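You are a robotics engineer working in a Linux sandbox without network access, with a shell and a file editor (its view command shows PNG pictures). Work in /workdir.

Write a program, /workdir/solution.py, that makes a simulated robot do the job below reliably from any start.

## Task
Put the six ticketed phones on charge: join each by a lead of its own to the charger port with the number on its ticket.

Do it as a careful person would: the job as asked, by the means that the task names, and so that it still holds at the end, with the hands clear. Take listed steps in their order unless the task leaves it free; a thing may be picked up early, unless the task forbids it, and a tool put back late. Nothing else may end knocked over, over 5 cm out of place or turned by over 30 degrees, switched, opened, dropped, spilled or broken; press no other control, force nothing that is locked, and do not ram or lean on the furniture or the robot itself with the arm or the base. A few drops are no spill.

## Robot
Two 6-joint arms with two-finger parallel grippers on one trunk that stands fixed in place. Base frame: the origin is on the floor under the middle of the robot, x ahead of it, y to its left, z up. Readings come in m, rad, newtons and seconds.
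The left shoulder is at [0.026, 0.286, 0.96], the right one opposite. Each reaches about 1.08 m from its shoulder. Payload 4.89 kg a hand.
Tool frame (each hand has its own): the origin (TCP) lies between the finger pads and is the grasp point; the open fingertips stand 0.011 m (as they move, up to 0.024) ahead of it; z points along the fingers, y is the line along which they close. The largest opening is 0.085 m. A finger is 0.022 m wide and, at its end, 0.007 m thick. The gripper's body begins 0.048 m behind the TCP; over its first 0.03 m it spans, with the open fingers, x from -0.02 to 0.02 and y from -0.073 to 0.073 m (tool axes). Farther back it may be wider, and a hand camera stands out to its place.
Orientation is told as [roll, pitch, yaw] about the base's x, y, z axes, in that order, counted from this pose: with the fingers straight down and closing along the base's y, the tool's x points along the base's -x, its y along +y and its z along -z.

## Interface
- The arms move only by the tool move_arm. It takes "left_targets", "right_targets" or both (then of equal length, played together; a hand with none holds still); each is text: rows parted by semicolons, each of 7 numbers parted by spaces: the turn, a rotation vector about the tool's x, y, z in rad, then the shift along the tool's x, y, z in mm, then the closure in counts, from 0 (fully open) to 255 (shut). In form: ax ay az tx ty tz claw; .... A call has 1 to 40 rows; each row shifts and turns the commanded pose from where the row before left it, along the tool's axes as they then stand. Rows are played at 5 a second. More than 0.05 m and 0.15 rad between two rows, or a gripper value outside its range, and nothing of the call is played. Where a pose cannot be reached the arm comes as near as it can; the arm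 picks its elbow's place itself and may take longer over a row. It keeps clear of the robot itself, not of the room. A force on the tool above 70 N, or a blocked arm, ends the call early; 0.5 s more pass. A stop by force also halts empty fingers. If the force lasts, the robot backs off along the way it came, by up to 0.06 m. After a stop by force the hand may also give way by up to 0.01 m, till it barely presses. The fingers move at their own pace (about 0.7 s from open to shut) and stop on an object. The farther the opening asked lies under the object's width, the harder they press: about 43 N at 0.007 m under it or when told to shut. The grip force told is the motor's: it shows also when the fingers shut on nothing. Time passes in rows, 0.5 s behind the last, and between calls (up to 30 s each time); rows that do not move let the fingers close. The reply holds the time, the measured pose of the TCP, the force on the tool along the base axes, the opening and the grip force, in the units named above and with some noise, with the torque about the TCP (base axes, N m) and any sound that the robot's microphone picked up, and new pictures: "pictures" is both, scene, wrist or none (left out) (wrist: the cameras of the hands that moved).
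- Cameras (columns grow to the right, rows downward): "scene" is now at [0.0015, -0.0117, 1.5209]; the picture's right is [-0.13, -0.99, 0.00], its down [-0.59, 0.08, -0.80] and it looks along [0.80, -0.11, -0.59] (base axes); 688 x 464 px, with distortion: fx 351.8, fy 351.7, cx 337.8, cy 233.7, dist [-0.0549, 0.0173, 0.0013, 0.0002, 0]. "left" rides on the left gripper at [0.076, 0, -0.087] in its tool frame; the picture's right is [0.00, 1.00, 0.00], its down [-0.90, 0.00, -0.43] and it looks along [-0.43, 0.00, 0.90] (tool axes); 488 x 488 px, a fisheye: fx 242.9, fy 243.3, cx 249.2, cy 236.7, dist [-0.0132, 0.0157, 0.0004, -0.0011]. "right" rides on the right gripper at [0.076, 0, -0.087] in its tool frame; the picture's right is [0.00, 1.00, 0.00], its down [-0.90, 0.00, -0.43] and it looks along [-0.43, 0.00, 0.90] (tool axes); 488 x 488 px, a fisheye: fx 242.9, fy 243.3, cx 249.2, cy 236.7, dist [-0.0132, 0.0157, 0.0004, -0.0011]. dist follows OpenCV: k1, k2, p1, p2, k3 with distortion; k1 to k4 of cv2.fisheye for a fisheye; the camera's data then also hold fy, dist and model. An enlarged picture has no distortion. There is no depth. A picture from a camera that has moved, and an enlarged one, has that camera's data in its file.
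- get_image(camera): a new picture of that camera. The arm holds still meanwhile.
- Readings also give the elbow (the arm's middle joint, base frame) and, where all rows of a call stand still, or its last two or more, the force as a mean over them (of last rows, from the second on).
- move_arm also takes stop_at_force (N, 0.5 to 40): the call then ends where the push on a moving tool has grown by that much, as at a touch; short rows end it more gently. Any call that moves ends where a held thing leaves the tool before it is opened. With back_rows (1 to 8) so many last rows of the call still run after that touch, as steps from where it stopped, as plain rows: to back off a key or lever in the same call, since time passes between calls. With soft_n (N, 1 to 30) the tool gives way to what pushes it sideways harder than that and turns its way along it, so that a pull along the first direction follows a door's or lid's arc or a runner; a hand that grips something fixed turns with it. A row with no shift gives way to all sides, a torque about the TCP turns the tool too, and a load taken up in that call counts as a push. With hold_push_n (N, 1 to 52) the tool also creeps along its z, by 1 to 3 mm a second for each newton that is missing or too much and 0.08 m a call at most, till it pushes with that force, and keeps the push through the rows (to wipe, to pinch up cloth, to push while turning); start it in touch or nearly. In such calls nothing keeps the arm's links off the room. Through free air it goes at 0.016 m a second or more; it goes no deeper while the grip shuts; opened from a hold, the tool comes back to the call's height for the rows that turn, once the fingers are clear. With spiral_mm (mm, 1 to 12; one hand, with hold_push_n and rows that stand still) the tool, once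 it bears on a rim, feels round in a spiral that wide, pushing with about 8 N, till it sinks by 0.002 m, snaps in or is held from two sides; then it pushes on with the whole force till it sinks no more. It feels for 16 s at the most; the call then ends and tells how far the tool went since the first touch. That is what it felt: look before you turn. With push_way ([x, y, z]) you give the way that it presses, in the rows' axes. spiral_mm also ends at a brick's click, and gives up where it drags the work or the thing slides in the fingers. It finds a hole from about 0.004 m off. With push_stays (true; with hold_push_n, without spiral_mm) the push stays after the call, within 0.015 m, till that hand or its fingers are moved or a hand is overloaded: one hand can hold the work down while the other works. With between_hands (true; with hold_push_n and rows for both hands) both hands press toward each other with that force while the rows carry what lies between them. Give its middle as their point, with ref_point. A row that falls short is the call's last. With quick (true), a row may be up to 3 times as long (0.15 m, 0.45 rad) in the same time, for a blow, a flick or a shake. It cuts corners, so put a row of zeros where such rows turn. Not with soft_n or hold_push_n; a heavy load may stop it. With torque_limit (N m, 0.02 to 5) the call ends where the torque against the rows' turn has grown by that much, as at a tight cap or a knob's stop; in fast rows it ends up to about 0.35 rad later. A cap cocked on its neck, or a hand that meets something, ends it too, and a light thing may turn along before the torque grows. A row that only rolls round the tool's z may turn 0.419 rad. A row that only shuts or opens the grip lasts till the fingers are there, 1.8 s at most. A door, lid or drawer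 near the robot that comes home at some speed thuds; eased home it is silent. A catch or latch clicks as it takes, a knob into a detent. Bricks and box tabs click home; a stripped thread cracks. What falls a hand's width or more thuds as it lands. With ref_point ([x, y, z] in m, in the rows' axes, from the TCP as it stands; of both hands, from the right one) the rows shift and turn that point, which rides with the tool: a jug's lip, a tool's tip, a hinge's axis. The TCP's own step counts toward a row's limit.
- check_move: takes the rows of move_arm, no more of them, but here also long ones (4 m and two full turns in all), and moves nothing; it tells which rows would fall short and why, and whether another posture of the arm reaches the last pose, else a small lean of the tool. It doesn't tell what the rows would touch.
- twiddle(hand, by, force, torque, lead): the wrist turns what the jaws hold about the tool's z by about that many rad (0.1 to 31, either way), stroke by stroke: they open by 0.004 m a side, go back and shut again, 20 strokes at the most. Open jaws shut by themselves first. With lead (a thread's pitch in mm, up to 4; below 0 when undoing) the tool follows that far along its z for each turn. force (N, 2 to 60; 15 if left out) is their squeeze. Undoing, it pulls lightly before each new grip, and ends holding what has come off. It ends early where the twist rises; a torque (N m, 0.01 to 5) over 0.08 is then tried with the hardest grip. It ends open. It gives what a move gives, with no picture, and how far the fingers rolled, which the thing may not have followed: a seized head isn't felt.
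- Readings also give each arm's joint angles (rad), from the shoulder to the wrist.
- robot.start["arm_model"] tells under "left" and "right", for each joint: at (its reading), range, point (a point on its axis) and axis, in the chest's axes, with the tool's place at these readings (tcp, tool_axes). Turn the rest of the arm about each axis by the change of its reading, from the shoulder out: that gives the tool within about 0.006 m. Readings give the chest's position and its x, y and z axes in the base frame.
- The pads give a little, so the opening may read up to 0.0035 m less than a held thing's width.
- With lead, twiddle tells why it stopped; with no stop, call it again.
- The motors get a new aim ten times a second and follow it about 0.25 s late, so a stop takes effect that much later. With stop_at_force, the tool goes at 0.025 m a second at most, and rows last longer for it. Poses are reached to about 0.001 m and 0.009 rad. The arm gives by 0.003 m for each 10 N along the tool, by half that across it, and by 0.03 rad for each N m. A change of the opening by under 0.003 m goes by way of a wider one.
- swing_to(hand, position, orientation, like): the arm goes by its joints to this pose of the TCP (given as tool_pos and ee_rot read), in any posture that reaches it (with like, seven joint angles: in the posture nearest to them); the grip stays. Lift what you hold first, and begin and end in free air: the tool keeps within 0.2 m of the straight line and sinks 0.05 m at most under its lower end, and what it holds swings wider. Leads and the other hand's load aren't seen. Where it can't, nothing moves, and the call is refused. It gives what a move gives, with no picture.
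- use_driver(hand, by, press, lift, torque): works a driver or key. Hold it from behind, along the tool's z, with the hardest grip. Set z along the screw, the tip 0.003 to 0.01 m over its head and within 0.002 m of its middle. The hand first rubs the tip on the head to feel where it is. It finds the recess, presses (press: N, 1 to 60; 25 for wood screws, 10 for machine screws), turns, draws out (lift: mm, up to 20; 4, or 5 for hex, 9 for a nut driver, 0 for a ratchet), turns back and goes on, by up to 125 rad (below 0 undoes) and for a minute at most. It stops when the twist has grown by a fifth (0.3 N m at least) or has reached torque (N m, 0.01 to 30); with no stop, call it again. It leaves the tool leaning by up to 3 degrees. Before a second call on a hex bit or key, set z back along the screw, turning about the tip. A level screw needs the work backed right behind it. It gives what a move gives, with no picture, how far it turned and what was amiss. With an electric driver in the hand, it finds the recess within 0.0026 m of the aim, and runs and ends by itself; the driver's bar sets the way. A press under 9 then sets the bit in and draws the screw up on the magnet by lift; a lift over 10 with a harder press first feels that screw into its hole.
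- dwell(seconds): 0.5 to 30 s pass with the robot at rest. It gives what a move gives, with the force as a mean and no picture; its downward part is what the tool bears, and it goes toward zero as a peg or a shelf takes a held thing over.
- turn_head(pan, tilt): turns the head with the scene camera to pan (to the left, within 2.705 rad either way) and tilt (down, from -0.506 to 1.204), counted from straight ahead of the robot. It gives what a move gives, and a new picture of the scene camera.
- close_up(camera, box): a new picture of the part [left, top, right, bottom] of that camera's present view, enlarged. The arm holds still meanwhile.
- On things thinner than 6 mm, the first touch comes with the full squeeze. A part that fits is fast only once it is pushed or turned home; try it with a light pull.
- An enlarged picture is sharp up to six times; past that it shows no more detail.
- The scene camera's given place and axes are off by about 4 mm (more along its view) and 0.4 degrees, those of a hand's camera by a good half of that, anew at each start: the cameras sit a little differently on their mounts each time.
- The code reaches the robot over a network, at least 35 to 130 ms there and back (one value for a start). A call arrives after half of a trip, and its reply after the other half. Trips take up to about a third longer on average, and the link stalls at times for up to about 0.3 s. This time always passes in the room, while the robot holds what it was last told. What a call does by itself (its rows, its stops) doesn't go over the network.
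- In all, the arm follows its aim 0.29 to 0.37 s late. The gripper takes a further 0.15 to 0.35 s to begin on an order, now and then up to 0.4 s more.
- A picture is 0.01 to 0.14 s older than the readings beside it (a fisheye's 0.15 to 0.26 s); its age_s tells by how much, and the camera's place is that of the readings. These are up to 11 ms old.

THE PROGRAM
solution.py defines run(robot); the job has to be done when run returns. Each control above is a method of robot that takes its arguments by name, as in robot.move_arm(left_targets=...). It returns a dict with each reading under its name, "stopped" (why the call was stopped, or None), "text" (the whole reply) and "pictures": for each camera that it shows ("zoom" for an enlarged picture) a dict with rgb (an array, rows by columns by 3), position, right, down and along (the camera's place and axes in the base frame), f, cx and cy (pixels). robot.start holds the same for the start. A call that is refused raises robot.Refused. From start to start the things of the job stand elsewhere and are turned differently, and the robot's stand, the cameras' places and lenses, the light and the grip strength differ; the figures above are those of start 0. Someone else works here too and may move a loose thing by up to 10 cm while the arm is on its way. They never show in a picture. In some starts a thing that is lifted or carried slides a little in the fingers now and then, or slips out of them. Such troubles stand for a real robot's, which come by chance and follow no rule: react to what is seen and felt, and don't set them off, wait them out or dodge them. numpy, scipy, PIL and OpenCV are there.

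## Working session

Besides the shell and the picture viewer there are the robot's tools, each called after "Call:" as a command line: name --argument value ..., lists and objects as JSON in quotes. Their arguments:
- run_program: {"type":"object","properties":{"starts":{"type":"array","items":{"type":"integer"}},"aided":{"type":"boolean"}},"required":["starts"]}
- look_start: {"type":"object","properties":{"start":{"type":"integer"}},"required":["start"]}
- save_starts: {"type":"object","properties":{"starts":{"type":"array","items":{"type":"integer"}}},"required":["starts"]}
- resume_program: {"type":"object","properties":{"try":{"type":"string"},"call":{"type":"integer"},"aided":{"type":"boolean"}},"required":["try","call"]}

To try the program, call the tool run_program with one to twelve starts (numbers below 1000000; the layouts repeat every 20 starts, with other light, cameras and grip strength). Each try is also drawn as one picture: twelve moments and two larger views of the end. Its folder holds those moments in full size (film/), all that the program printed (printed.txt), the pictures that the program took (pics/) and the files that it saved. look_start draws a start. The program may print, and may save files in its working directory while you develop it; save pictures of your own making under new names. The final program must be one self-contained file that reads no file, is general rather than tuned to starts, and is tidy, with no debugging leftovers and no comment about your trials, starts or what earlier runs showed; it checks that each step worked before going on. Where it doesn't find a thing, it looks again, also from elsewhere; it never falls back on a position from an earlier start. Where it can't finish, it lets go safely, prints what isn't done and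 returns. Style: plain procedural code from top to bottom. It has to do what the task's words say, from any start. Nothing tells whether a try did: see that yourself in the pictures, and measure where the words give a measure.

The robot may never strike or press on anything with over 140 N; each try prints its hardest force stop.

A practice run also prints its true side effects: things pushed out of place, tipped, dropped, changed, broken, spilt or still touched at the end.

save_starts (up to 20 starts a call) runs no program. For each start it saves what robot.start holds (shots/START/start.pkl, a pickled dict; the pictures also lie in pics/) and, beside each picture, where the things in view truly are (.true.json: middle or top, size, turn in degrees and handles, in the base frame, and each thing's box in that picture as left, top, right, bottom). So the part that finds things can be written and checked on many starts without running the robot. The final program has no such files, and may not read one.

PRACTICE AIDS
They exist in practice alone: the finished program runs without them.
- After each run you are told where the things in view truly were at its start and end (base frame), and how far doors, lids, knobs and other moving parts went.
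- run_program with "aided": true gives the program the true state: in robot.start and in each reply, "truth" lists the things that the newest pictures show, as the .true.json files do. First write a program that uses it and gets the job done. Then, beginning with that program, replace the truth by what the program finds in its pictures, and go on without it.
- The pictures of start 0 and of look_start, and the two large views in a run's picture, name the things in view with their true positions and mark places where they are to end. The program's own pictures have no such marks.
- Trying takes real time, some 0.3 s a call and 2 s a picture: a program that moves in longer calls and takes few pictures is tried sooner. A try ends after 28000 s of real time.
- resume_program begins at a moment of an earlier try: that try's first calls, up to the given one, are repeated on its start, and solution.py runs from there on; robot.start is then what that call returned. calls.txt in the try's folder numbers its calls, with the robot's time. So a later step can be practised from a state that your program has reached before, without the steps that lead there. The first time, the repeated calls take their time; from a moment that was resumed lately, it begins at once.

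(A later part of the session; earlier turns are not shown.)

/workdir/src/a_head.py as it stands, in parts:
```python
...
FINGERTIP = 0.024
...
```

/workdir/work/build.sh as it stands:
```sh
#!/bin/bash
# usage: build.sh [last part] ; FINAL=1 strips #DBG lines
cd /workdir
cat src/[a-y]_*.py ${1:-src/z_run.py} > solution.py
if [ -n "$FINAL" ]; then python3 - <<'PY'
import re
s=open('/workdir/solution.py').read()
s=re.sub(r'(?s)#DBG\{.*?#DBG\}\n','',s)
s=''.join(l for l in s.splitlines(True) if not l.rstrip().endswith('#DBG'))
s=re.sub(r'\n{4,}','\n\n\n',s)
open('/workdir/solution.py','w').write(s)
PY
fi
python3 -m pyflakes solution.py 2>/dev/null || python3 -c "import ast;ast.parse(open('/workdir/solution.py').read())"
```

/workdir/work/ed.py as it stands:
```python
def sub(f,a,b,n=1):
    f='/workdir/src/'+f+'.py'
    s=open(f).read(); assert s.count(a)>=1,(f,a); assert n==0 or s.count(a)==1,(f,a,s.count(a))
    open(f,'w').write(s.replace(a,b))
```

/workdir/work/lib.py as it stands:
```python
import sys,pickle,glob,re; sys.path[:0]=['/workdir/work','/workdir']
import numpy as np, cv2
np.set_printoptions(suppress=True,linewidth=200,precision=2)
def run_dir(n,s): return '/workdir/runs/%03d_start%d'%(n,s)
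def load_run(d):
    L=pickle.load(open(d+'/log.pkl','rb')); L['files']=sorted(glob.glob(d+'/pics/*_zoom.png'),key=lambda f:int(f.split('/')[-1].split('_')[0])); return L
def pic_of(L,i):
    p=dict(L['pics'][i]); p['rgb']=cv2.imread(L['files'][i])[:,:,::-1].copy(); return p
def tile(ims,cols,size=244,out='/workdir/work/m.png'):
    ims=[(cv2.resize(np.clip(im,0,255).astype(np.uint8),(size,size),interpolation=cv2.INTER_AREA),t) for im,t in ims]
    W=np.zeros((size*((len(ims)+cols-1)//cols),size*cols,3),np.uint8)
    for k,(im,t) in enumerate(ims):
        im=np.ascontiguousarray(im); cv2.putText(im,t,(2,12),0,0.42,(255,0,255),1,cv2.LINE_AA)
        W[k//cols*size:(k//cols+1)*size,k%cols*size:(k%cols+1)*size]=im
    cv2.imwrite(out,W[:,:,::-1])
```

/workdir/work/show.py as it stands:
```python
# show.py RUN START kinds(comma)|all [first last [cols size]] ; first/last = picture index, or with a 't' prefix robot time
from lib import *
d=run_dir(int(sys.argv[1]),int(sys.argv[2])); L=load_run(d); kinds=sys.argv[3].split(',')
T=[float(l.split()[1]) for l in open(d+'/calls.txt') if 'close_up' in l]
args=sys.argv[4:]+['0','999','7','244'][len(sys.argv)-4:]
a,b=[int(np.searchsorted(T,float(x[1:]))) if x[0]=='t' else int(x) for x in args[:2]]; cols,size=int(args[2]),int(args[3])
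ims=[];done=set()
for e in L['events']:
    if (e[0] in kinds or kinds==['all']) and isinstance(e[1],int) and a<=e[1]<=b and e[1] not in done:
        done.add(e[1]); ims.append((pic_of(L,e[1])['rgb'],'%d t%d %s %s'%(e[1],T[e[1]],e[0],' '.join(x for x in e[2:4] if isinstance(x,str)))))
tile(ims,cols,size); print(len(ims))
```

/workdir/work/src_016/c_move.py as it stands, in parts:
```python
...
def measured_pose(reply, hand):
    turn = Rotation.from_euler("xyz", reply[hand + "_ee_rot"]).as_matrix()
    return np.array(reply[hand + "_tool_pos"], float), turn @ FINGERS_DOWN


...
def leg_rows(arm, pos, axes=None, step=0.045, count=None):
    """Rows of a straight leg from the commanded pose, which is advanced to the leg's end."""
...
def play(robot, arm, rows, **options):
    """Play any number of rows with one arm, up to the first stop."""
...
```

View /workdir/work/m.png

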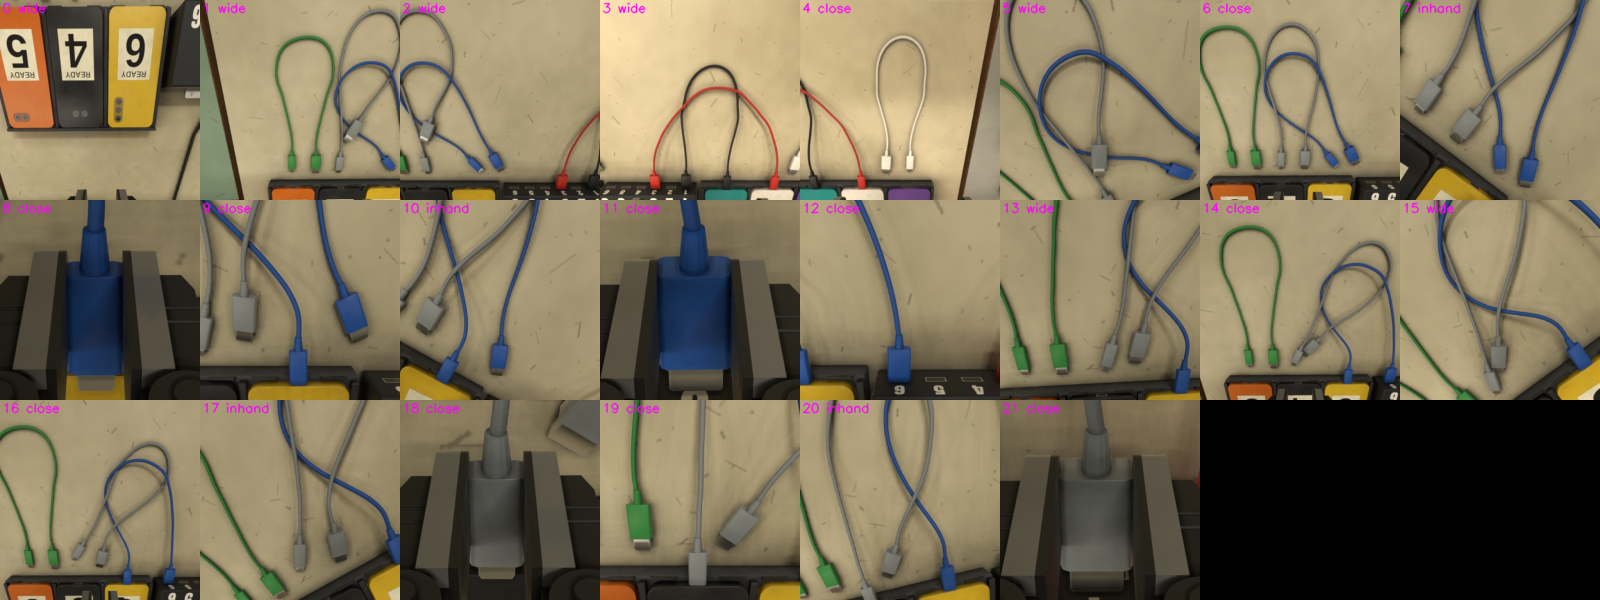

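```bash
cd /workdir && awk '$1=="mv"{t=$3} t>945 && t<973 {print $0}' runs/018_start152/log.txt | cut -c1-170
```

```text
  mv r 946.10 [ 0.1  -0.19  0.39] [ 2.   -3.   -2.93] [-0.1, -0.2, 0.0] 23.30 c23.0 g0.1  
  mv r 947.90 [ 0.6   0.91 -1.01] [ 1.75 -1.63 -2.56] [0.0, -0.7, 0.5] 23.30 c23.0 g0.1  
  mv r 949.50 [0.2  0.61 0.09] [ 1.53 -1.42 -2.24] [-0.1, -0.5, -0.2] 23.30 c23.0 g0.1  
pinch [0.2  0.61 0.09]
  mv r 951.40 [ 0.17  0.43 -0.02] [ 1.34 -1.25 -1.96] [0.5, 0.1, 0.4] 16.10 c0.0 g42.5  
opening 16.10 42.50
  mv r 953.70 [0.25 0.68 5.37] [-0.83 -4.09 -1.72] [-5.2, 1.4, 13.9] 16.10 c0.0 g42.3  
  mv r 955.70 [0.52 0.89 6.39] [-2.73 -7.58 -1.51] [-4.8, 1.9, 15.5] 16.10 c0.0 g42.8  
FLAT 1.69
  mv r 964.70 [ 0.43  0.06 -1.91] [-0.    2.    1.85] [-0.3, 0.0, -0.5] 16.10 c0.0 g43.1  
  mv r 966.10 [ 0.63 -0.24 -1.84] [-2.    3.    1.85] [-0.1, 0.2, -0.2] 16.10 c0.0 g43.0  
  mv r 967.00 [ 1.   -0.21 -2.15] [-1.75  2.62  1.62] [0.1, 1.0, 0.4] 16.10 c0.0 g43.1  
  mv r 967.90 [ 0.43 -0.01 -1.52] [-1.53  2.3   1.42] [0.2, 0.0, -0.6] 16.10 c0.0 g42.2  
gap [15.84 -0.2  -1.04]
  mv r 970.40 [16.57 -0.11 -1.73] [ 2.65 23.01  1.22] [-20.4, -2.4, 2.9] 16.10 c0.0 g42.9  ['heard: snap']
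  mv r 972.00 [-6.02 -0.14 -1.7 ] [ 2.65 23.01  1.22] [-20.3, -1.7, 3.2] 16.10 c0.0 g42.3  
gap [ 0.05  0.03 -0.55]
  mv r 972.90 [-2.13 -0.13 -1.8 ] [ 2.67 13.01 -0.77] [-8.8, -0.3, -0.5] 16.10 c0.0 g42.8  
```

```bash
cd /workdir/work && python3 - <<'EOF'
from ed import sub
sub('g_grip','''    for _ in range(2):
        high = measured_pose(arm["reply"], arm["hand"])[0][2] - FINGERTIP - tips[2]
        if play(job["robot"], arm, leg_rows(arm, arm["pos"] - [0, 0, high], step=0.001), stop_at_force=15)["stopped"]:
            break
''','''    for _ in range(3):
        high = measured_pose(arm["reply"], arm["hand"])[0][2] - FINGERTIP - tips[2]
        if high > 0.001 and not arm["reply"]["stopped"]:
            play(job["robot"], arm, leg_rows(arm, arm["pos"] - [0, 0, high], step=0.001), stop_at_force=25)
''')
EOF
cd .. && work/build.sh && cp -r src work/src_019
```

```text
(no output)
```

Call:
run_program --starts '[232,252,272,292,239,259,279,233,253,224,208,190]'

```text
start 232: the program ran to its end; ended at 848 s after 504 calls; force stops 0; side effects: none; picture: runs/019_start232/film.png
truly, at the start (base frame, m): white charging lead middle [0.516, 0.345, 0.742]; large white plug middle [0.612, 0.3, 0.744], turned -99.0 degrees; small white plug middle [0.619, 0.359, 0.743], turned -99.0 degrees; red charging lead middle [0.49, 0.178, 0.742]; large red plug middle [0.588, 0.139, 0.744], turned -95.0 degrees; small red plug middle [0.592, 0.198, 0.743], turned -95.0 degrees; black charging lead middle [0.509, 0.054, 0.742]; large black plug middle [0.61, 0.025, 0.744], turned -89.0 degrees; small black plug middle [0.609, 0.085, 0.743], turned -90.0 degrees; blue charging lead middle [0.519, -0.072, 0.745]; large blue plug middle [0.607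, -0.015, 0.744], turned -75.0 degrees; small blue plug middle [0.622, -0.073, 0.743], turned -75.0 degrees; grey charging lead middle [0.448, -0.085, 0.742]; large grey plug middle [0.543, -0.041, 0.744], turned -82.0 degrees; small grey plug middle [0.551, -0.1, 0.743], turned -82.0 degrees; green charging lead middle [0.52, -0.228, 0.742]
truly, at the end (base frame, m): white charging lead middle [0.574, 0.181, 0.756]; large white plug middle [0.653, 0.054, 0.762], turned -90.0 degrees; small white plug middle [0.653, 0.308, 0.764], turned -90.0 degrees; red charging lead middle [0.562, 0.129, 0.753]; large red plug middle [0.653, 0.028, 0.761], turned -90.0 degrees; small red plug middle [0.653, 0.228, 0.764], turned -90.0 degrees; black charging lead middle [0.554, 0.116, 0.75]; large black plug middle [0.653, 0.08, 0.762], turned -90.0 degrees; small black plug middle [0.653, 0.148, 0.764], turned -90.0 degrees; blue charging lead middle [0.555, -0.092, 0.75]; large blue plug middle [0.653, -0.05, 0.762], turned -90.0 degrees; small blue plug middle [0.653, -0.118, 0.764], turned -90.0 degrees; grey charging lead middle [0.563, -0.095, 0.752]; large grey plug middle [0.653, 0.002, 0.762], turned -89.0 degrees; small grey plug middle [0.653, -0.198, 0.765], turned -91.0 degrees; green charging lead middle [0.574, -0.152, 0.757]

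start 252: the program ran to its end; ended at 916 s after 534 calls; force stops 0; side effects: none; picture: runs/019_start252/film.png
truly, at the start (base frame, m): white charging lead middle [0.516, 0.345, 0.742]; large white plug middle [0.612, 0.3, 0.744], turned -99.0 degrees; small white plug middle [0.619, 0.36, 0.743], turned -99.0 degrees; red charging lead middle [0.49, 0.178, 0.742]; large red plug middle [0.588, 0.139, 0.744], turned -95.0 degrees; small red plug middle [0.592, 0.199, 0.743], turned -95.0 degrees; black charging lead middle [0.509, 0.055, 0.742]; large black plug middle [0.61, 0.026, 0.744], turned -89.0 degrees; small black plug middle [0.609, 0.086, 0.743], turned -89.0 degrees; blue charging lead middle [0.519, -0.071, 0.745]; large blue plug middle [0.607, -0.015, 0.744], turned -75.0 degrees; small blue plug middle [0.622, -0.073, 0.743], turned -75.0 degrees; grey charging lead middle [0.448, -0.085, 0.742]; large grey plug middle [0.543, -0.041, 0.744], turned -82.0 degrees; small grey plug middle [0.551, -0.1, 0.743], turned -82.0 degrees; green charging lead middle [0.52, -0.228, 0.742]
truly, at the end (base frame, m): white charging lead middle [0.574, 0.182, 0.756]; large white plug middle [0.653, 0.054, 0.762], turned -90.0 degrees; small white plug middle [0.653, 0.308, 0.764], turned -90.0 degrees; red charging lead middle [0.562, 0.129, 0.753]; large red plug middle [0.653, 0.028, 0.762], turned -91.0 degrees; small red plug middle [0.653, 0.228, 0.764], turned -90.0 degrees; black charging lead middle [0.553, 0.118, 0.75]; large black plug middle [0.653, 0.08, 0.762], turned -90.0 degrees; small black plug middle [0.653, 0.149, 0.764], turned -90.0 degrees; blue charging lead middle [0.555, -0.1, 0.75]; large blue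 plug middle [0.653, -0.05, 0.762], turned -90.0 degrees; small blue plug middle [0.652, -0.119, 0.764], turned -87.0 degrees; grey charging lead middle [0.563, -0.093, 0.753]; large grey plug middle [0.653, 0.002, 0.762], turned -90.0 degrees; small grey plug middle [0.653, -0.197, 0.765], turned -91.0 degrees; green charging lead middle [0.574, -0.151, 0.756]

start 272: the program ran to its end; ended at 943 s after 559 calls; force stops 0; side effects: none; picture: runs/019_start272/film.png
truly, at the start (base frame, m): white charging lead middle [0.516, 0.345, 0.742]; large white plug middle [0.612, 0.3, 0.744], turned -99.0 degrees; small white plug middle [0.619, 0.359, 0.743], turned -99.0 degrees; red charging lead middle [0.49, 0.178, 0.742]; large red plug middle [0.588, 0.139, 0.744], turned -95.0 degrees; small red plug middle [0.592, 0.198, 0.743], turned -95.0 degrees; black charging lead middle [0.509, 0.054, 0.742]; large black plug middle [0.61, 0.025, 0.744], turned -89.0 degrees; small black plug middle [0.609, 0.085, 0.743], turned -90.0 degrees; blue charging lead middle [0.519, -0.072, 0.745]; large blue plug middle [0.607, -0.015, 0.744], turned -75.0 degrees; small blue plug middle [0.622, -0.073, 0.743], turned -75.0 degrees; grey charging lead middle [0.448, -0.085, 0.742]; large grey plug middle [0.543, -0.041, 0.744], turned -82.0 degrees; small grey plug middle [0.551, -0.1, 0.743], turned -82.0 degrees; green charging lead middle [0.52, -0.228, 0.742]
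truly, at the end (base frame, m): white charging lead middle [0.574, 0.181, 0.756]; large white plug middle [0.653, 0.054, 0.762], turned -90.0 degrees; small white plug middle [0.653, 0.307, 0.764], turned -90.0 degrees; red charging lead middle [0.562, 0.129, 0.752]; large red plug middle [0.653, 0.028, 0.761], turned -90.0 degrees; small red plug middle [0.653, 0.228, 0.764], turned -90.0 degrees; black charging lead middle [0.554, 0.117, 0.75]; large black plug middle [0.653, 0.08, 0.762], turned -90.0 degrees; small black plug middle [0.653, 0.148, 0.764], turned -90.0 degrees; blue charging lead middle [0.555, -0.092, 0.75]; large blue plug middle [0.653, -0.05, 0.762], turned -90.0 degrees; small blue plug middle [0.653, -0.118, 0.764], turned -90.0 degrees; grey charging lead middle [0.564, -0.094, 0.752]; large grey plug middle [0.653, 0.002, 0.762], turned -90.0 degrees; small grey plug middle [0.653, -0.198, 0.764], turned -90.0 degrees; green charging lead middle [0.574, -0.152, 0.757]

start 292: the program ran to its end; ended at 808 s after 480 calls; force stops 0; side effects: none; picture: runs/019_start292/film.png
truly, at the start (base frame, m): white charging lead middle [0.516, 0.345, 0.742]; large white plug middle [0.612, 0.3, 0.744], turned -99.0 degrees; small white plug middle [0.619, 0.359, 0.743], turned -99.0 degrees; red charging lead middle [0.49, 0.178, 0.742]; large red plug middle [0.588, 0.139, 0.744], turned -95.0 degrees; small red plug middle [0.592, 0.198, 0.743], turned -95.0 degrees; black charging lead middle [0.509, 0.054, 0.742]; large black plug middle [0.61, 0.025, 0.744], turned -89.0 degrees; small black plug middle [0.609, 0.085, 0.743], turned -90.0 degrees; blue charging lead middle [0.519, -0.072, 0.745]; large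 blue plug middle [0.607, -0.015, 0.744], turned -75.0 degrees; small blue plug middle [0.622, -0.073, 0.743], turned -75.0 degrees; grey charging lead middle [0.448, -0.085, 0.742]; large grey plug middle [0.543, -0.041, 0.744], turned -82.0 degrees; small grey plug middle [0.551, -0.1, 0.743], turned -82.0 degrees; green charging lead middle [0.52, -0.228, 0.742]
truly, at the end (base frame, m): white charging lead middle [0.575, 0.181, 0.756]; large white plug middle [0.653, 0.054, 0.762], turned -90.0 degrees; small white plug middle [0.653, 0.308, 0.764], turned -90.0 degrees; red charging lead middle [0.563, 0.129, 0.753]; large red plug middle [0.653, 0.028, 0.762], turned -89.0 degrees; small red plug middle [0.653, 0.228, 0.764], turned -90.0 degrees; black charging lead middle [0.554, 0.117, 0.75]; large black plug middle [0.653, 0.08, 0.762], turned -90.0 degrees; small black plug middle [0.653, 0.148, 0.764], turned -90.0 degrees; blue charging lead middle [0.574, -0.067, 0.754]; large blue plug middle [0.653, -0.05, 0.762], turned -90.0 degrees; small blue plug middle [0.652, -0.116, 0.764], turned -92.0 degrees; grey charging lead middle [0.569, -0.108, 0.755]; large grey plug middle [0.653, 0.002, 0.762], turned -90.0 degrees; small grey plug middle [0.653, -0.198, 0.764], turned -90.0 degrees; green charging lead middle [0.574, -0.15, 0.759]

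start 239: the program ran to its end; ended at 864 s after 485 calls; force stops 0; side effects: none; picture: runs/019_start239/film.png
truly, at the start (base frame, m): white charging lead middle [0.508, 0.212, 0.742]; large white plug middle [0.598, 0.157, 0.744], turned -104.0 degrees; small white plug middle [0.612, 0.216, 0.743], turned -105.0 degrees; red charging lead middle [0.564, 0.151, 0.743]; large red plug middle [0.64, 0.077, 0.744], turned -114.0 degrees; small red plug middle [0.663, 0.133, 0.743], turned -114.0 degrees; black charging lead middle [0.541, 0.011, 0.743]; large black plug middle [0.617, -0.046, 0.745], turned -102.0 degrees; small black plug middle [0.653, 0.003, 0.743], turned -108.0 degrees; blue charging lead middle [0.548, -0.078, 0.743]; large blue plug middle [0.649, -0.1, 0.744], turned -118.0 degrees; small blue plug middle [0.623, -0.153, 0.743], turned -120.0 degrees; grey charging lead middle [0.472, -0.196, 0.741]; large grey plug middle [0.564, -0.145, 0.744], turned -78.0 degrees; small grey plug middle [0.576, -0.204, 0.743], turned -78.0 degrees; green charging lead middle [0.551, -0.275, 0.742]
truly, at the end (base frame, m): white charging lead middle [0.625, 0.081, 0.753]; large white plug middle [0.703, -0.046, 0.763], turned -90.0 degrees; small white plug middle [0.703, 0.208, 0.764], turned -90.0 degrees; red charging lead middle [0.613, 0.032, 0.752]; large red plug middle [0.703, -0.072, 0.762], turned -90.0 degrees; small red plug middle [0.703, 0.128, 0.764], turned -90.0 degrees; black charging lead middle [0.613, -0.016, 0.75]; large black plug middle [0.703, -0.02, 0.762], turned -90.0 degrees; small black plug middle [0.703, 0.048, 0.764], turned -90.0 degrees; blue charging lead middle [0.625, -0.138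, 0.751]; large blue plug middle [0.703, -0.149, 0.762], turned -90.0 degrees; small blue plug middle [0.703, -0.217, 0.764], turned -90.0 degrees; grey charging lead middle [0.613, -0.198, 0.751]; large grey plug middle [0.703, -0.098, 0.762], turned -90.0 degrees; small grey plug middle [0.703, -0.298, 0.764], turned -90.0 degrees; green charging lead middle [0.625, -0.251, 0.754]

start 259: the program ran to its end; ended at 819 s after 473 calls; force stops 0; side effects: none; picture: runs/019_start259/film.png
truly, at the start (base frame, m): white charging lead middle [0.508, 0.211, 0.742]; large white plug middle [0.598, 0.157, 0.744], turned -105.0 degrees; small white plug middle [0.612, 0.215, 0.743], turned -105.0 degrees; red charging lead middle [0.564, 0.151, 0.743]; large red plug middle [0.64, 0.077, 0.744], turned -114.0 degrees; small red plug middle [0.663, 0.133, 0.743], turned -114.0 degrees; black charging lead middle [0.541, 0.011, 0.743]; large black plug middle [0.617, -0.046, 0.745], turned -102.0 degrees; small black plug middle [0.653, 0.003, 0.743], turned -108.0 degrees; blue charging lead middle [0.548, -0.078, 0.743]; large blue plug middle [0.649, -0.1, 0.744], turned -118.0 degrees; small blue plug middle [0.623, -0.153, 0.743], turned -120.0 degrees; grey charging lead middle [0.472, -0.196, 0.741]; large grey plug middle [0.564, -0.145, 0.744], turned -78.0 degrees; small grey plug middle [0.576, -0.204, 0.743], turned -78.0 degrees; green charging lead middle [0.551, -0.275, 0.742]
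truly, at the end (base frame, m): white charging lead middle [0.625, 0.081, 0.753]; large white plug middle [0.703, -0.046, 0.763], turned -90.0 degrees; small white plug middle [0.703, 0.208, 0.764], turned -90.0 degrees; red charging lead middle [0.613, 0.032, 0.752]; large red plug middle [0.703, -0.072, 0.762], turned -90.0 degrees; small red plug middle [0.703, 0.128, 0.764], turned -90.0 degrees; black charging lead middle [0.612, -0.015, 0.75]; large black plug middle [0.703, -0.02, 0.762], turned -90.0 degrees; small black plug middle [0.703, 0.048, 0.764], turned -90.0 degrees; blue charging lead middle [0.625, -0.137, 0.752]; large blue plug middle [0.703, -0.15, 0.762], turned -90.0 degrees; small blue plug middle [0.703, -0.218, 0.764], turned -90.0 degrees; grey charging lead middle [0.613, -0.199, 0.751]; large grey plug middle [0.703, -0.098, 0.762], turned -90.0 degrees; small grey plug middle [0.703, -0.298, 0.764], turned -90.0 degrees; green charging lead middle [0.624, -0.252, 0.754]

start 279: the program ran to its end; ended at 799 s after 471 calls; force stops 0; side effects: none; picture: runs/019_start279/film.png
truly, at the start (base frame, m): white charging lead middle [0.508, 0.211, 0.742]; large white plug middle [0.598, 0.157, 0.744], turned -105.0 degrees; small white plug middle [0.612, 0.215, 0.743], turned -105.0 degrees; red charging lead middle [0.564, 0.151, 0.743]; large red plug middle [0.64, 0.077, 0.744], turned -114.0 degrees; small red plug middle [0.663, 0.133, 0.743], turned -114.0 degrees; black charging lead middle [0.541, 0.011, 0.743]; large black plug middle [0.617, -0.046, 0.745], turned -102.0 degrees; small black plug middle [0.653, 0.003, 0.743], turned -108.0 degrees; blue charging lead middle [0.548, -0.078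, 0.743]; large blue plug middle [0.649, -0.1, 0.744], turned -118.0 degrees; small blue plug middle [0.623, -0.153, 0.743], turned -120.0 degrees; grey charging lead middle [0.472, -0.196, 0.741]; large grey plug middle [0.564, -0.145, 0.744], turned -78.0 degrees; small grey plug middle [0.576, -0.204, 0.743], turned -78.0 degrees; green charging lead middle [0.551, -0.275, 0.742]
truly, at the end (base frame, m): white charging lead middle [0.625, 0.081, 0.753]; large white plug middle [0.703, -0.046, 0.763], turned -90.0 degrees; small white plug middle [0.703, 0.207, 0.764], turned -90.0 degrees; red charging lead middle [0.613, 0.032, 0.752]; large red plug middle [0.703, -0.072, 0.762], turned -90.0 degrees; small red plug middle [0.703, 0.128, 0.764], turned -90.0 degrees; black charging lead middle [0.612, -0.014, 0.75]; large black plug middle [0.703, -0.02, 0.762], turned -90.0 degrees; small black plug middle [0.703, 0.048, 0.764], turned -90.0 degrees; blue charging lead middle [0.626, -0.137, 0.752]; large blue plug middle [0.703, -0.15, 0.762], turned -90.0 degrees; small blue plug middle [0.703, -0.218, 0.764], turned -90.0 degrees; grey charging lead middle [0.613, -0.199, 0.751]; large grey plug middle [0.703, -0.098, 0.762], turned -90.0 degrees; small grey plug middle [0.703, -0.298, 0.764], turned -90.0 degrees; green charging lead middle [0.624, -0.252, 0.754]

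start 233: the program ran to its end; ended at 861 s after 464 calls; force stops 0; side effects: none; picture: runs/019_start233/film.png
truly, at the start (base frame, m): white charging lead middle [0.605, 0.264, 0.742]; large white plug middle [0.704, 0.265, 0.744], turned -70.0 degrees; small white plug middle [0.697, 0.326, 0.743], turned -65.0 degrees; red charging lead middle [0.605, 0.171, 0.742]; large red plug middle [0.71, 0.14, 0.744], turned -94.0 degrees; small red plug middle [0.701, 0.196, 0.743], turned -90.0 degrees; black charging lead middle [0.654, 0.024, 0.743]; large black plug middle [0.759, 0.039, 0.744], turned -65.0 degrees; small black plug middle [0.733, 0.092, 0.743], turned -62.0 degrees; blue charging lead middle [0.632, -0.04, 0.743]; large blue plug middle [0.728, -0.011, 0.745], turned -93.0 degrees; small blue plug middle [0.737, -0.069, 0.743], turned -90.0 degrees; grey charging lead middle [0.567, -0.099, 0.741]; large grey plug middle [0.66, -0.048, 0.744], turned -79.0 degrees; small grey plug middle [0.671, -0.107, 0.743], turned -78.0 degrees; green charging lead middle [0.672, -0.269, 0.742]
truly, at the end (base frame, m): white charging lead middle [0.725, 0.181, 0.754]; large white plug middle [0.803, 0.054, 0.762], turned -90.0 degrees; small white plug middle [0.803, 0.308, 0.764], turned -90.0 degrees; red charging lead middle [0.713, 0.129, 0.751]; large red plug middle [0.803, 0.028, 0.762], turned -90.0 degrees; small red plug middle [0.803, 0.228, 0.764], turned -90.0 degrees; black charging lead middle [0.735, 0.06, 0.753]; large black plug middle [0.803, 0.08, 0.762], turned -90.0 degrees; small black plug middle [0.803, 0.148, 0.764], turned -90.0 degrees; blue charging lead middle [0.711, -0.058, 0.751]; large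 blue plug middle [0.803, -0.05, 0.761], turned -90.0 degrees; small blue plug middle [0.803, -0.118, 0.764], turned -90.0 degrees; grey charging lead middle [0.713, -0.099, 0.751]; large grey plug middle [0.803, 0.002, 0.762], turned -89.0 degrees; small grey plug middle [0.803, -0.198, 0.764], turned -90.0 degrees; green charging lead middle [0.724, -0.151, 0.755]

start 253: the program ran to its end; ended at 853 s after 468 calls; force stops 0; side effects: none; picture: runs/019_start253/film.png
truly, at the start (base frame, m): white charging lead middle [0.605, 0.264, 0.742]; large white plug middle [0.704, 0.265, 0.744], turned -70.0 degrees; small white plug middle [0.697, 0.326, 0.743], turned -65.0 degrees; red charging lead middle [0.605, 0.171, 0.742]; large red plug middle [0.71, 0.14, 0.744], turned -94.0 degrees; small red plug middle [0.701, 0.196, 0.743], turned -90.0 degrees; black charging lead middle [0.654, 0.024, 0.743]; large black plug middle [0.759, 0.039, 0.744], turned -65.0 degrees; small black plug middle [0.733, 0.092, 0.743], turned -62.0 degrees; blue charging lead middle [0.632, -0.04, 0.743]; large blue plug middle [0.728, -0.011, 0.745], turned -93.0 degrees; small blue plug middle [0.737, -0.069, 0.743], turned -90.0 degrees; grey charging lead middle [0.567, -0.099, 0.741]; large grey plug middle [0.66, -0.048, 0.744], turned -79.0 degrees; small grey plug middle [0.671, -0.107, 0.743], turned -78.0 degrees; green charging lead middle [0.672, -0.269, 0.742]
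truly, at the end (base frame, m): white charging lead middle [0.725, 0.181, 0.754]; large white plug middle [0.803, 0.054, 0.762], turned -90.0 degrees; small white plug middle [0.803, 0.308, 0.764], turned -90.0 degrees; red charging lead middle [0.713, 0.129, 0.751]; large red plug middle [0.803, 0.028, 0.762], turned -90.0 degrees; small red plug middle [0.803, 0.228, 0.764], turned -90.0 degrees; black charging lead middle [0.737, 0.058, 0.752]; large black plug middle [0.803, 0.08, 0.762], turned -90.0 degrees; small black plug middle [0.803, 0.148, 0.764], turned -90.0 degrees; blue charging lead middle [0.71, -0.059, 0.75]; large blue plug middle [0.803, -0.05, 0.762], turned -90.0 degrees; small blue plug middle [0.803, -0.118, 0.764], turned -90.0 degrees; grey charging lead middle [0.713, -0.099, 0.751]; large grey plug middle [0.803, 0.002, 0.762], turned -90.0 degrees; small grey plug middle [0.803, -0.198, 0.764], turned -90.0 degrees; green charging lead middle [0.724, -0.151, 0.755]

start 224: the program ran to its end; ended at 874 s after 518 calls; force stops 0; side effects: none; picture: runs/019_start224/film.png
truly, at the start (base frame, m): white charging lead middle [0.506, 0.223, 0.74]; large white plug middle [0.607, 0.193, 0.744], turned -90.0 degrees; small white plug middle [0.606, 0.253, 0.743], turned -90.0 degrees; red charging lead middle [0.61, 0.235, 0.745]; large red plug middle [0.7, 0.181, 0.744], turned -105.0 degrees; small red plug middle [0.714, 0.24, 0.743], turned -105.0 degrees; black charging lead middle [0.57, 0.02, 0.742]; large black plug middle [0.673, 0.039, 0.744], turned -61.0 degrees; small black plug middle [0.646, 0.093, 0.743], turned -64.0 degrees; blue charging lead middle [0.593, -0.043, 0.744]; large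 blue plug middle [0.699, -0.029, 0.744], turned -96.0 degrees; small blue plug middle [0.686, -0.087, 0.743], turned -100.0 degrees; grey charging lead middle [0.614, -0.162, 0.742]; large grey plug middle [0.715, -0.131, 0.744], turned -89.0 degrees; small grey plug middle [0.714, -0.191, 0.743], turned -89.0 degrees; green charging lead middle [0.548, -0.315, 0.742]
truly, at the end (base frame, m): white charging lead middle [0.676, 0.182, 0.757]; large white plug middle [0.753, 0.054, 0.763], turned -92.0 degrees; small white plug middle [0.753, 0.308, 0.764], turned -90.0 degrees; red charging lead middle [0.671, 0.15, 0.753]; large red plug middle [0.753, 0.028, 0.761], turned -90.0 degrees; small red plug middle [0.753, 0.228, 0.764], turned -90.0 degrees; black charging lead middle [0.654, 0.115, 0.75]; large black plug middle [0.753, 0.08, 0.762], turned -90.0 degrees; small black plug middle [0.753, 0.148, 0.764], turned -90.0 degrees; blue charging lead middle [0.654, -0.086, 0.749]; large blue plug middle [0.753, -0.05, 0.761], turned -90.0 degrees; small blue plug middle [0.753, -0.118, 0.764], turned -90.0 degrees; grey charging lead middle [0.663, -0.099, 0.752]; large grey plug middle [0.753, 0.002, 0.761], turned -90.0 degrees; small grey plug middle [0.753, -0.198, 0.764], turned -90.0 degrees; green charging lead middle [0.674, -0.151, 0.756]

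start 208: the program ran to its end; ended at 778 s after 450 calls; force stops 0; side effects: none; picture: runs/019_start208/film.png
truly, at the start (base frame, m): white charging lead middle [0.597, 0.213, 0.743]; large white plug middle [0.703, 0.215, 0.744], turned -72.0 degrees; small white plug middle [0.683, 0.273, 0.743], turned -74.0 degrees; red charging lead middle [0.595, 0.16, 0.743]; large red plug middle [0.688, 0.109, 0.744], turned -102.0 degrees; small red plug middle [0.698, 0.169, 0.744], turned -102.0 degrees; black charging lead middle [0.591, -0.032, 0.743]; large black plug middle [0.696, 0.011, 0.744], turned -55.0 degrees; small black plug middle [0.64, 0.053, 0.743], turned -50.0 degrees; blue charging lead middle [0.59, -0.058, 0.743]; large blue plug middle [0.694, -0.045, 0.745], turned -94.0 degrees; small blue plug middle [0.685, -0.103, 0.743], turned -99.0 degrees; grey charging lead middle [0.547, -0.233, 0.742]; large grey plug middle [0.641, -0.186, 0.744], turned -80.0 degrees; small grey plug middle [0.651, -0.245, 0.743], turned -80.0 degrees; green charging lead middle [0.618, -0.356, 0.742]
truly, at the end (base frame, m): white charging lead middle [0.684, 0.135, 0.759]; large white plug middle [0.753, 0.004, 0.762], turned -90.0 degrees; small white plug middle [0.753, 0.258, 0.764], turned -90.0 degrees; red charging lead middle [0.691, 0.064, 0.757]; large red plug middle [0.753, -0.022, 0.762], turned -90.0 degrees; small red plug middle [0.752, 0.176, 0.765], turned -88.0 degrees; black charging lead middle [0.67, 0.025, 0.75]; large black plug middle [0.753, 0.03, 0.762], turned -90.0 degrees; small black plug middle [0.753, 0.098, 0.764], turned -90.0 degrees; blue charging lead middle [0.666, -0.098, 0.751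]; large blue plug middle [0.753, -0.1, 0.762], turned -90.0 degrees; small blue plug middle [0.753, -0.168, 0.764], turned -90.0 degrees; grey charging lead middle [0.663, -0.148, 0.751]; large grey plug middle [0.753, -0.048, 0.762], turned -90.0 degrees; small grey plug middle [0.753, -0.248, 0.764], turned -90.0 degrees; green charging lead middle [0.674, -0.201, 0.754]

start 190: the program ran to its end; ended at 739 s after 443 calls; force stops 0; side effects: none; picture: runs/019_start190/film.png
truly, at the start (base frame, m): white charging lead middle [0.417, 0.293, 0.741]; large white plug middle [0.515, 0.254, 0.744], turned -95.0 degrees; small white plug middle [0.519, 0.314, 0.743], turned -95.0 degrees; red charging lead middle [0.508, 0.119, 0.743]; large red plug middle [0.61, 0.148, 0.744], turned -59.0 degrees; small red plug middle [0.576, 0.198, 0.743], turned -57.0 degrees; black charging lead middle [0.51, 0.054, 0.744]; large black plug middle [0.612, 0.031, 0.744], turned -87.0 degrees; small black plug middle [0.608, 0.091, 0.744], turned -87.0 degrees; blue charging lead middle [0.488, 0.009, 0.743]; large blue plug middle [0.593, -0.012, 0.745], turned -115.0 degrees; small blue plug middle [0.563, -0.063, 0.743], turned -117.0 degrees; grey charging lead middle [0.482, -0.142, 0.742]; large grey plug middle [0.585, -0.117, 0.744], turned -93.0 degrees; small grey plug middle [0.581, -0.177, 0.743], turned -93.0 degrees; green charging lead middle [0.425, -0.237, 0.742]
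truly, at the end (base frame, m): white charging lead middle [0.575, 0.181, 0.754]; large white plug middle [0.653, 0.054, 0.762], turned -90.0 degrees; small white plug middle [0.653, 0.307, 0.764], turned -90.0 degrees; red charging lead middle [0.567, 0.13, 0.751]; large red plug middle [0.653, 0.028, 0.761], turned -90.0 degrees; small red plug middle [0.653, 0.228, 0.764], turned -90.0 degrees; black charging lead middle [0.583, 0.066, 0.751]; large black plug middle [0.653, 0.08, 0.761], turned -90.0 degrees; small black plug middle [0.652, 0.145, 0.765], turned -83.0 degrees; blue charging lead middle [0.569, -0.044, 0.751]; large blue plug middle [0.653, -0.05, 0.762], turned -90.0 degrees; small blue plug middle [0.653, -0.118, 0.764], turned -90.0 degrees; grey charging lead middle [0.563, -0.099, 0.751]; large grey plug middle [0.653, 0.002, 0.762], turned -90.0 degrees; small grey plug middle [0.653, -0.198, 0.764], turned -90.0 degrees; green charging lead middle [0.574, -0.152, 0.755]
```

```bash
cd /workdir; python3 work/odd.py 19; grep "SEAT.*black small" runs/019_start190/log.txt; cd work; python3 - <<'EOF'
from lib import *
d=run_dir(19,190);L=load_run(d)
idx=[int(l.split()[1]) for l in open(d+'/log.txt') if l.startswith('SEAT') and 'black small' in l]
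w=[e[1] for e in L['events'] if e[0]=='wide']
ims=[(pic_of(L,i)['rgb'],str(i)) for i in [w[2],w[-1]]+idx]
tile(ims,4,400)
EOF
ls ../runs/019_start190/film | head -20
```

```text
== 190 t 735 grips 24 pushes 12 snaps 12
732 SEAT 87 black small 0.89 -1.17 0.83 8.40
== 208 t 773 grips 25 pushes 12 snaps 12

== 224 t 869 grips 27 pushes 12 snaps 12
674 white s [-59 248] 0.78 s-89 l0 t0 c79 cov0 | o2.7 | 826 SEAT 99 red large 0.99 1.90 1.90 -5.35 | o5.9 | 851 SEAT 104 red small 0.99 1.69 2.69 0.76 | o5.6
== 232 t 844 grips 28 pushes 13 snaps 12
313 grey L [-97 -84] 0.62 s-5 l4 t0 c17 cov0 | 362 NEWSPOT grey large [-118. -189.5 0. ] | 362 grey L [ -38 -173 ] 0.00 s-5 l4 t0 c17 cov0 | 607 grey L [ -89 -160 ] -0.17 s-21 l1 t0 c20 cov0 | o16.9
== 233 t 856 grips 26 pushes 12 snaps 12
288 grey L [-155 -54] 0.75 s-5 l4 t0 c17 cov0 | 361 blue L [-52 36] 0.79 s-5 l4 t0 c17 cov0 | 553 search blue large
== 239 t 859 grips 29 pushes 12 snaps 12
316 white L [-115 240] -0.19 s-5 l4 t0 c16 cov0 | o11.9 | o0.0 | 494 blue L [-24 -71] -1.07 s-5 l4 t0 c14 cov0 | o0.1 | 511 blue L [-25 -71] -1.07 s-2 l1 t0 c14 cov0 | o0.0 | 528 blue L [-21 -70] -1.06 s-11 l1 t0 c15 cov0 | 542 blue L [-21 -71] -1.06 s-19 l1 t0 c19 cov0
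== 252 t 912 grips 29 pushes 12 snaps 12
346 grey L [-97 -84] 0.60 s-5 l4 t0 c18 cov0 | 397 NEWSPOT grey large [-110. -141.5 0. ] | 397 grey L [ -38 -173] -0.01 s-5 l4 t0 c16 cov0 | 471 NEWSPOT grey large [-112. -169.5 0. ] | 471 grey L [-105 -139] 0.11 s-5 l4 t0 c18 cov0 | 694 grey L [ -42 -155] -0.52 s-35 l0 t0 c27 cov0 | o2.6 | 874 SEAT 97 blue large 0.95 2.52 2.50 19.86 | o6.0
== 253 t 848 grips 26 pushes 13 snaps 12
281 grey L [-155 -55 ] 0.75 s-5 l4 t0 c17 cov0 | 352 blue L [-54 37] 0.89 s-5 l4 t0 c18 cov0 | 460 ['thud'] | 544 search blue large
== 259 t 814 grips 28 pushes 12 snaps 12
304 white L [-116 240] -0.19 s-5 l4 t0 c16 cov0 | 484 blue L [-25 -74] -1.09 s-2 l1 t0 c14 cov0 | 496 blue L [-25 -74] -1.07 s-5 l4 t0 c14 cov0 | o0.1 | 512 blue L [-25 -74] -1.09 s-11 l1 t0 c15 cov0 | o16.6
== 272 t 939 grips 30 pushes 17 snaps 12
316 grey L [-97 -83] 0.58 s-5 l4 t0 c18 cov0 | 366 NEWSPOT grey large [-118. -187.5 0. ] | 366 grey L [ -38 -174] -0.05 s-5 l4 t0 c17 cov0 | 608 NEWSPOT grey large [-118. -213.5 0. ] | 608 grey L [ -89 -162] -0.20 s-22 l1 t0 c20 cov0 | o17.5
== 279 t 795 grips 26 pushes 12 snaps 12
338 white L [-115 240] -0.17 s-5 l4 t0 c16 cov0 | o0.1 | 481 blue L [-27 -82] -1.11 s-2 l1 t0 c14 cov0
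== 292 t 804 grips 28 pushes 12 snaps 12
309 grey L [-97 -84] 0.59 s-5 l4 t0 c18 cov0 | 358 NEWSPOT grey large [-110. -141.5 0. ] | 358 grey L [ -38 -173] -0.01 s-5 l4 t0 c17 cov0 | 430 NEWSPOT grey large [-112. -169.5 0. ] | 430 grey L [-105 -139] 0.12 s-5 l4 t0 c19 cov0 | 633 search grey large
SEAT 44 black small 0.84 -2.02 -0.02 -1.53
SEAT 87 black small 0.89 -1.17 0.83 8.40
00_0s.png
01_23s.png
02_67s.png
03_97s.png
04_122s.png
05_156s.png
06_235s.png
07_295s.png
08_368s.png
09_461s.png
10_640s.png
11_739s.png
```

View /workdir/work/m.png

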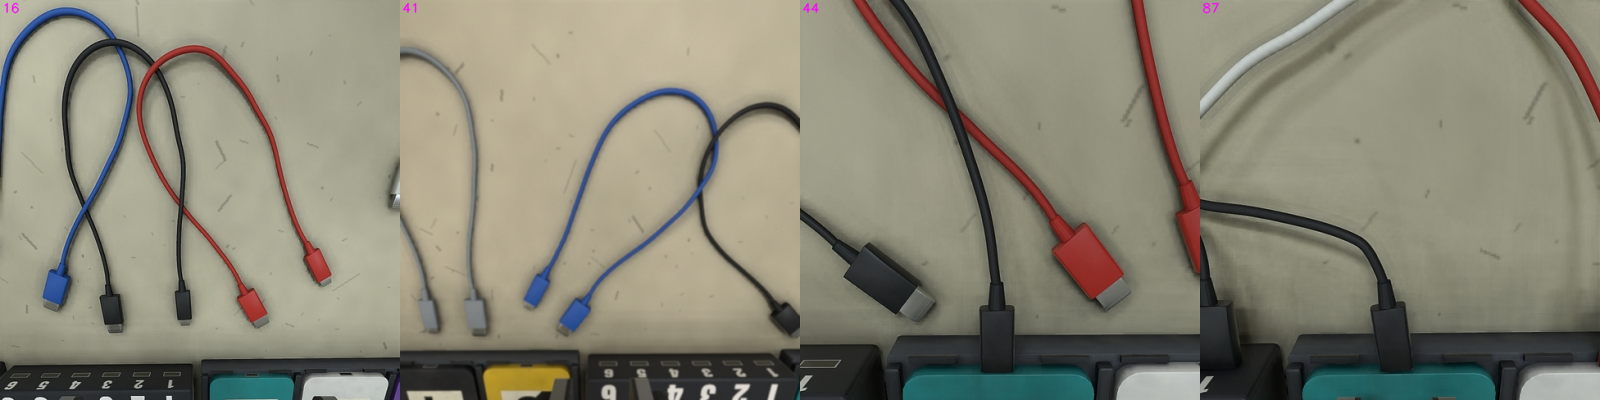

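```bash
cd /workdir && awk '$1=="mv"{t=$3} t>440 && t<470 {print $0}' runs/019_start253/log.txt | cut -c1-190; echo; awk '$1=="mv"{t=$3} t>470 && t<548 {print $0}' runs/019_start239/log.txt | grep -v "c23.0" | cut -c1-190;  python3 work/show.py 19 239 all t470 t560 5 320
```

```text
  mv l 442.10 [0.61 0.54 0.49] [0. 0. 3.] [-0.5, -0.5, 0.7] 18.90 c19.3 g0.0  
  mv l 444.40 [ 0.01  0.34 -0.11] [-0.    2.    2.62] [0.0, 0.4, 0.3] 18.90 c19.3 g0.0  
  mv l 445.90 [-0.09  0.24  0.79] [-0.    1.75  2.3 ] [0.0, -0.6, 0.2] 18.90 c19.3 g0.1  
pinch [-0.09  0.24  0.79]
  mv l 447.90 [-0.18  0.11  0.59] [-0.    1.53  2.01] [-0.1, 0.4, 0.3] 12.40 c0.0 g38.2  
opening 12.40 38.20
  mv l 452.20 [ 0.58 -0.43 -0.01] [-2.   2.  -3.8] [-0.9, 0.2, -0.2] 12.40 c0.0 g38.9  
  mv l 454.20 [ 0.18  0.35 -0.19] [-1.75  1.75 -3.33] [0.4, -0.2, -0.4] 12.40 c0.0 g38.7  
  mv l 455.80 [ 0.26 -0.6   0.31] [-1.53  1.53 -2.91] [1.2, -0.5, -1.1] 12.40 c0.0 g39.2  
  mv l 457.10 [ 0.23 -0.52  0.57] [-1.35  1.33  6.45] [-0.1, 0.0, 1.2] 19.70 c19.3 g0.8  
  mv l 458.30 [ 0.7   0.64 -0.81] [-1.18  1.16  5.65] [1.1, -0.6, 0.0] 19.70 c19.3 g0.1  
  mv l 460.10 [-0.    0.75  0.24] [-2.01  1.99  5.2 ] [0.3, 0.2, 1.0] 19.30 c19.3 g0.0  ['heard: thud']
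  mv l 465.20 [0.15 0.54 0.3 ] [ 2.   3.  -2.4] [-0.1, -0.8, -0.4] 19.30 c19.3 g0.1  
GRIP black small left [-58.19 104.24] 0.59 s-5 l1 t1 c0 cov0
  mv l 467.30 [-0.67  0.59  0.89] [ 5.   -3.    0.27] [0.3, -0.4, 0.1] 19.30 c19.3 g0.0  
  mv l 469.60 [ 0.13 -0.21 -0.11] [ 4.38 -2.62  0.24] [-0.2, 0.2, -0.3] 19.30 c19.3 g0.0  

  mv r 472.20 [-1.71  0.59 -0.55] [3.56 7.44 1.58] [0.0, 0.4, -0.8] 16.20 c16.3 g0.1  
  mv r 473.40 [0.73 0.27 0.13] [ 2.85 -3.05  1.29] [0.4, 0.1, 0.3] 16.20 c16.3 g0.1  
  mv r 474.70 [ 0.02 -0.25  0.52] [-3.   -0.    1.44] [-0.2, -0.6, -0.5] 16.20 c16.3 g0.1  
SEAT 50 blue small 0.89 -0.35 0.00 -0.76
GRIP blue large right [-24.39 -71.47] -1.07 s-5 l3 t1 c0 cov0
pinch [-0.1   0.24  4.33]
  mv r 484.30 [-0.08  0.42  1.1 ] [-1.53 -1.42 -2.96] [-2.2, -0.2, 3.8] 0.00 c0.0 g17.8  
opening 0.00 17.80
GRIP blue large right [-24.88 -71.76] -1.07 s-5 l4 t0 c14 cov0
pinch [0.29 0.13 2.53]
  mv r 501.20 [0.28 0.34 1.1 ] [-2.    2.3  -2.19] [-0.6, -0.3, 3.2] 0.10 c0.0 g17.5  
opening 0.10 17.50
GRIP blue large right [-25.44 -71.96] -1.07 s-2 l1 t0 c14 cov0
pinch [ 0.22 -0.23  6.13]
  mv r 517.70 [-0.14  0.18  1.  ] [-0.47  0.22  6.04] [-0.3, -0.9, 1.8] 0.00 c0.0 g17.5  
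opening 0.00 17.50
GRIP blue large right [-21.38 -70.96] -1.06 s-11 l1 t0 c15 cov0
pinch [0.58 0.23 6.23]
GRIP blue large right [-21.34 -71.03] -1.06 s-19 l1 t0 c19 cov0
11
```

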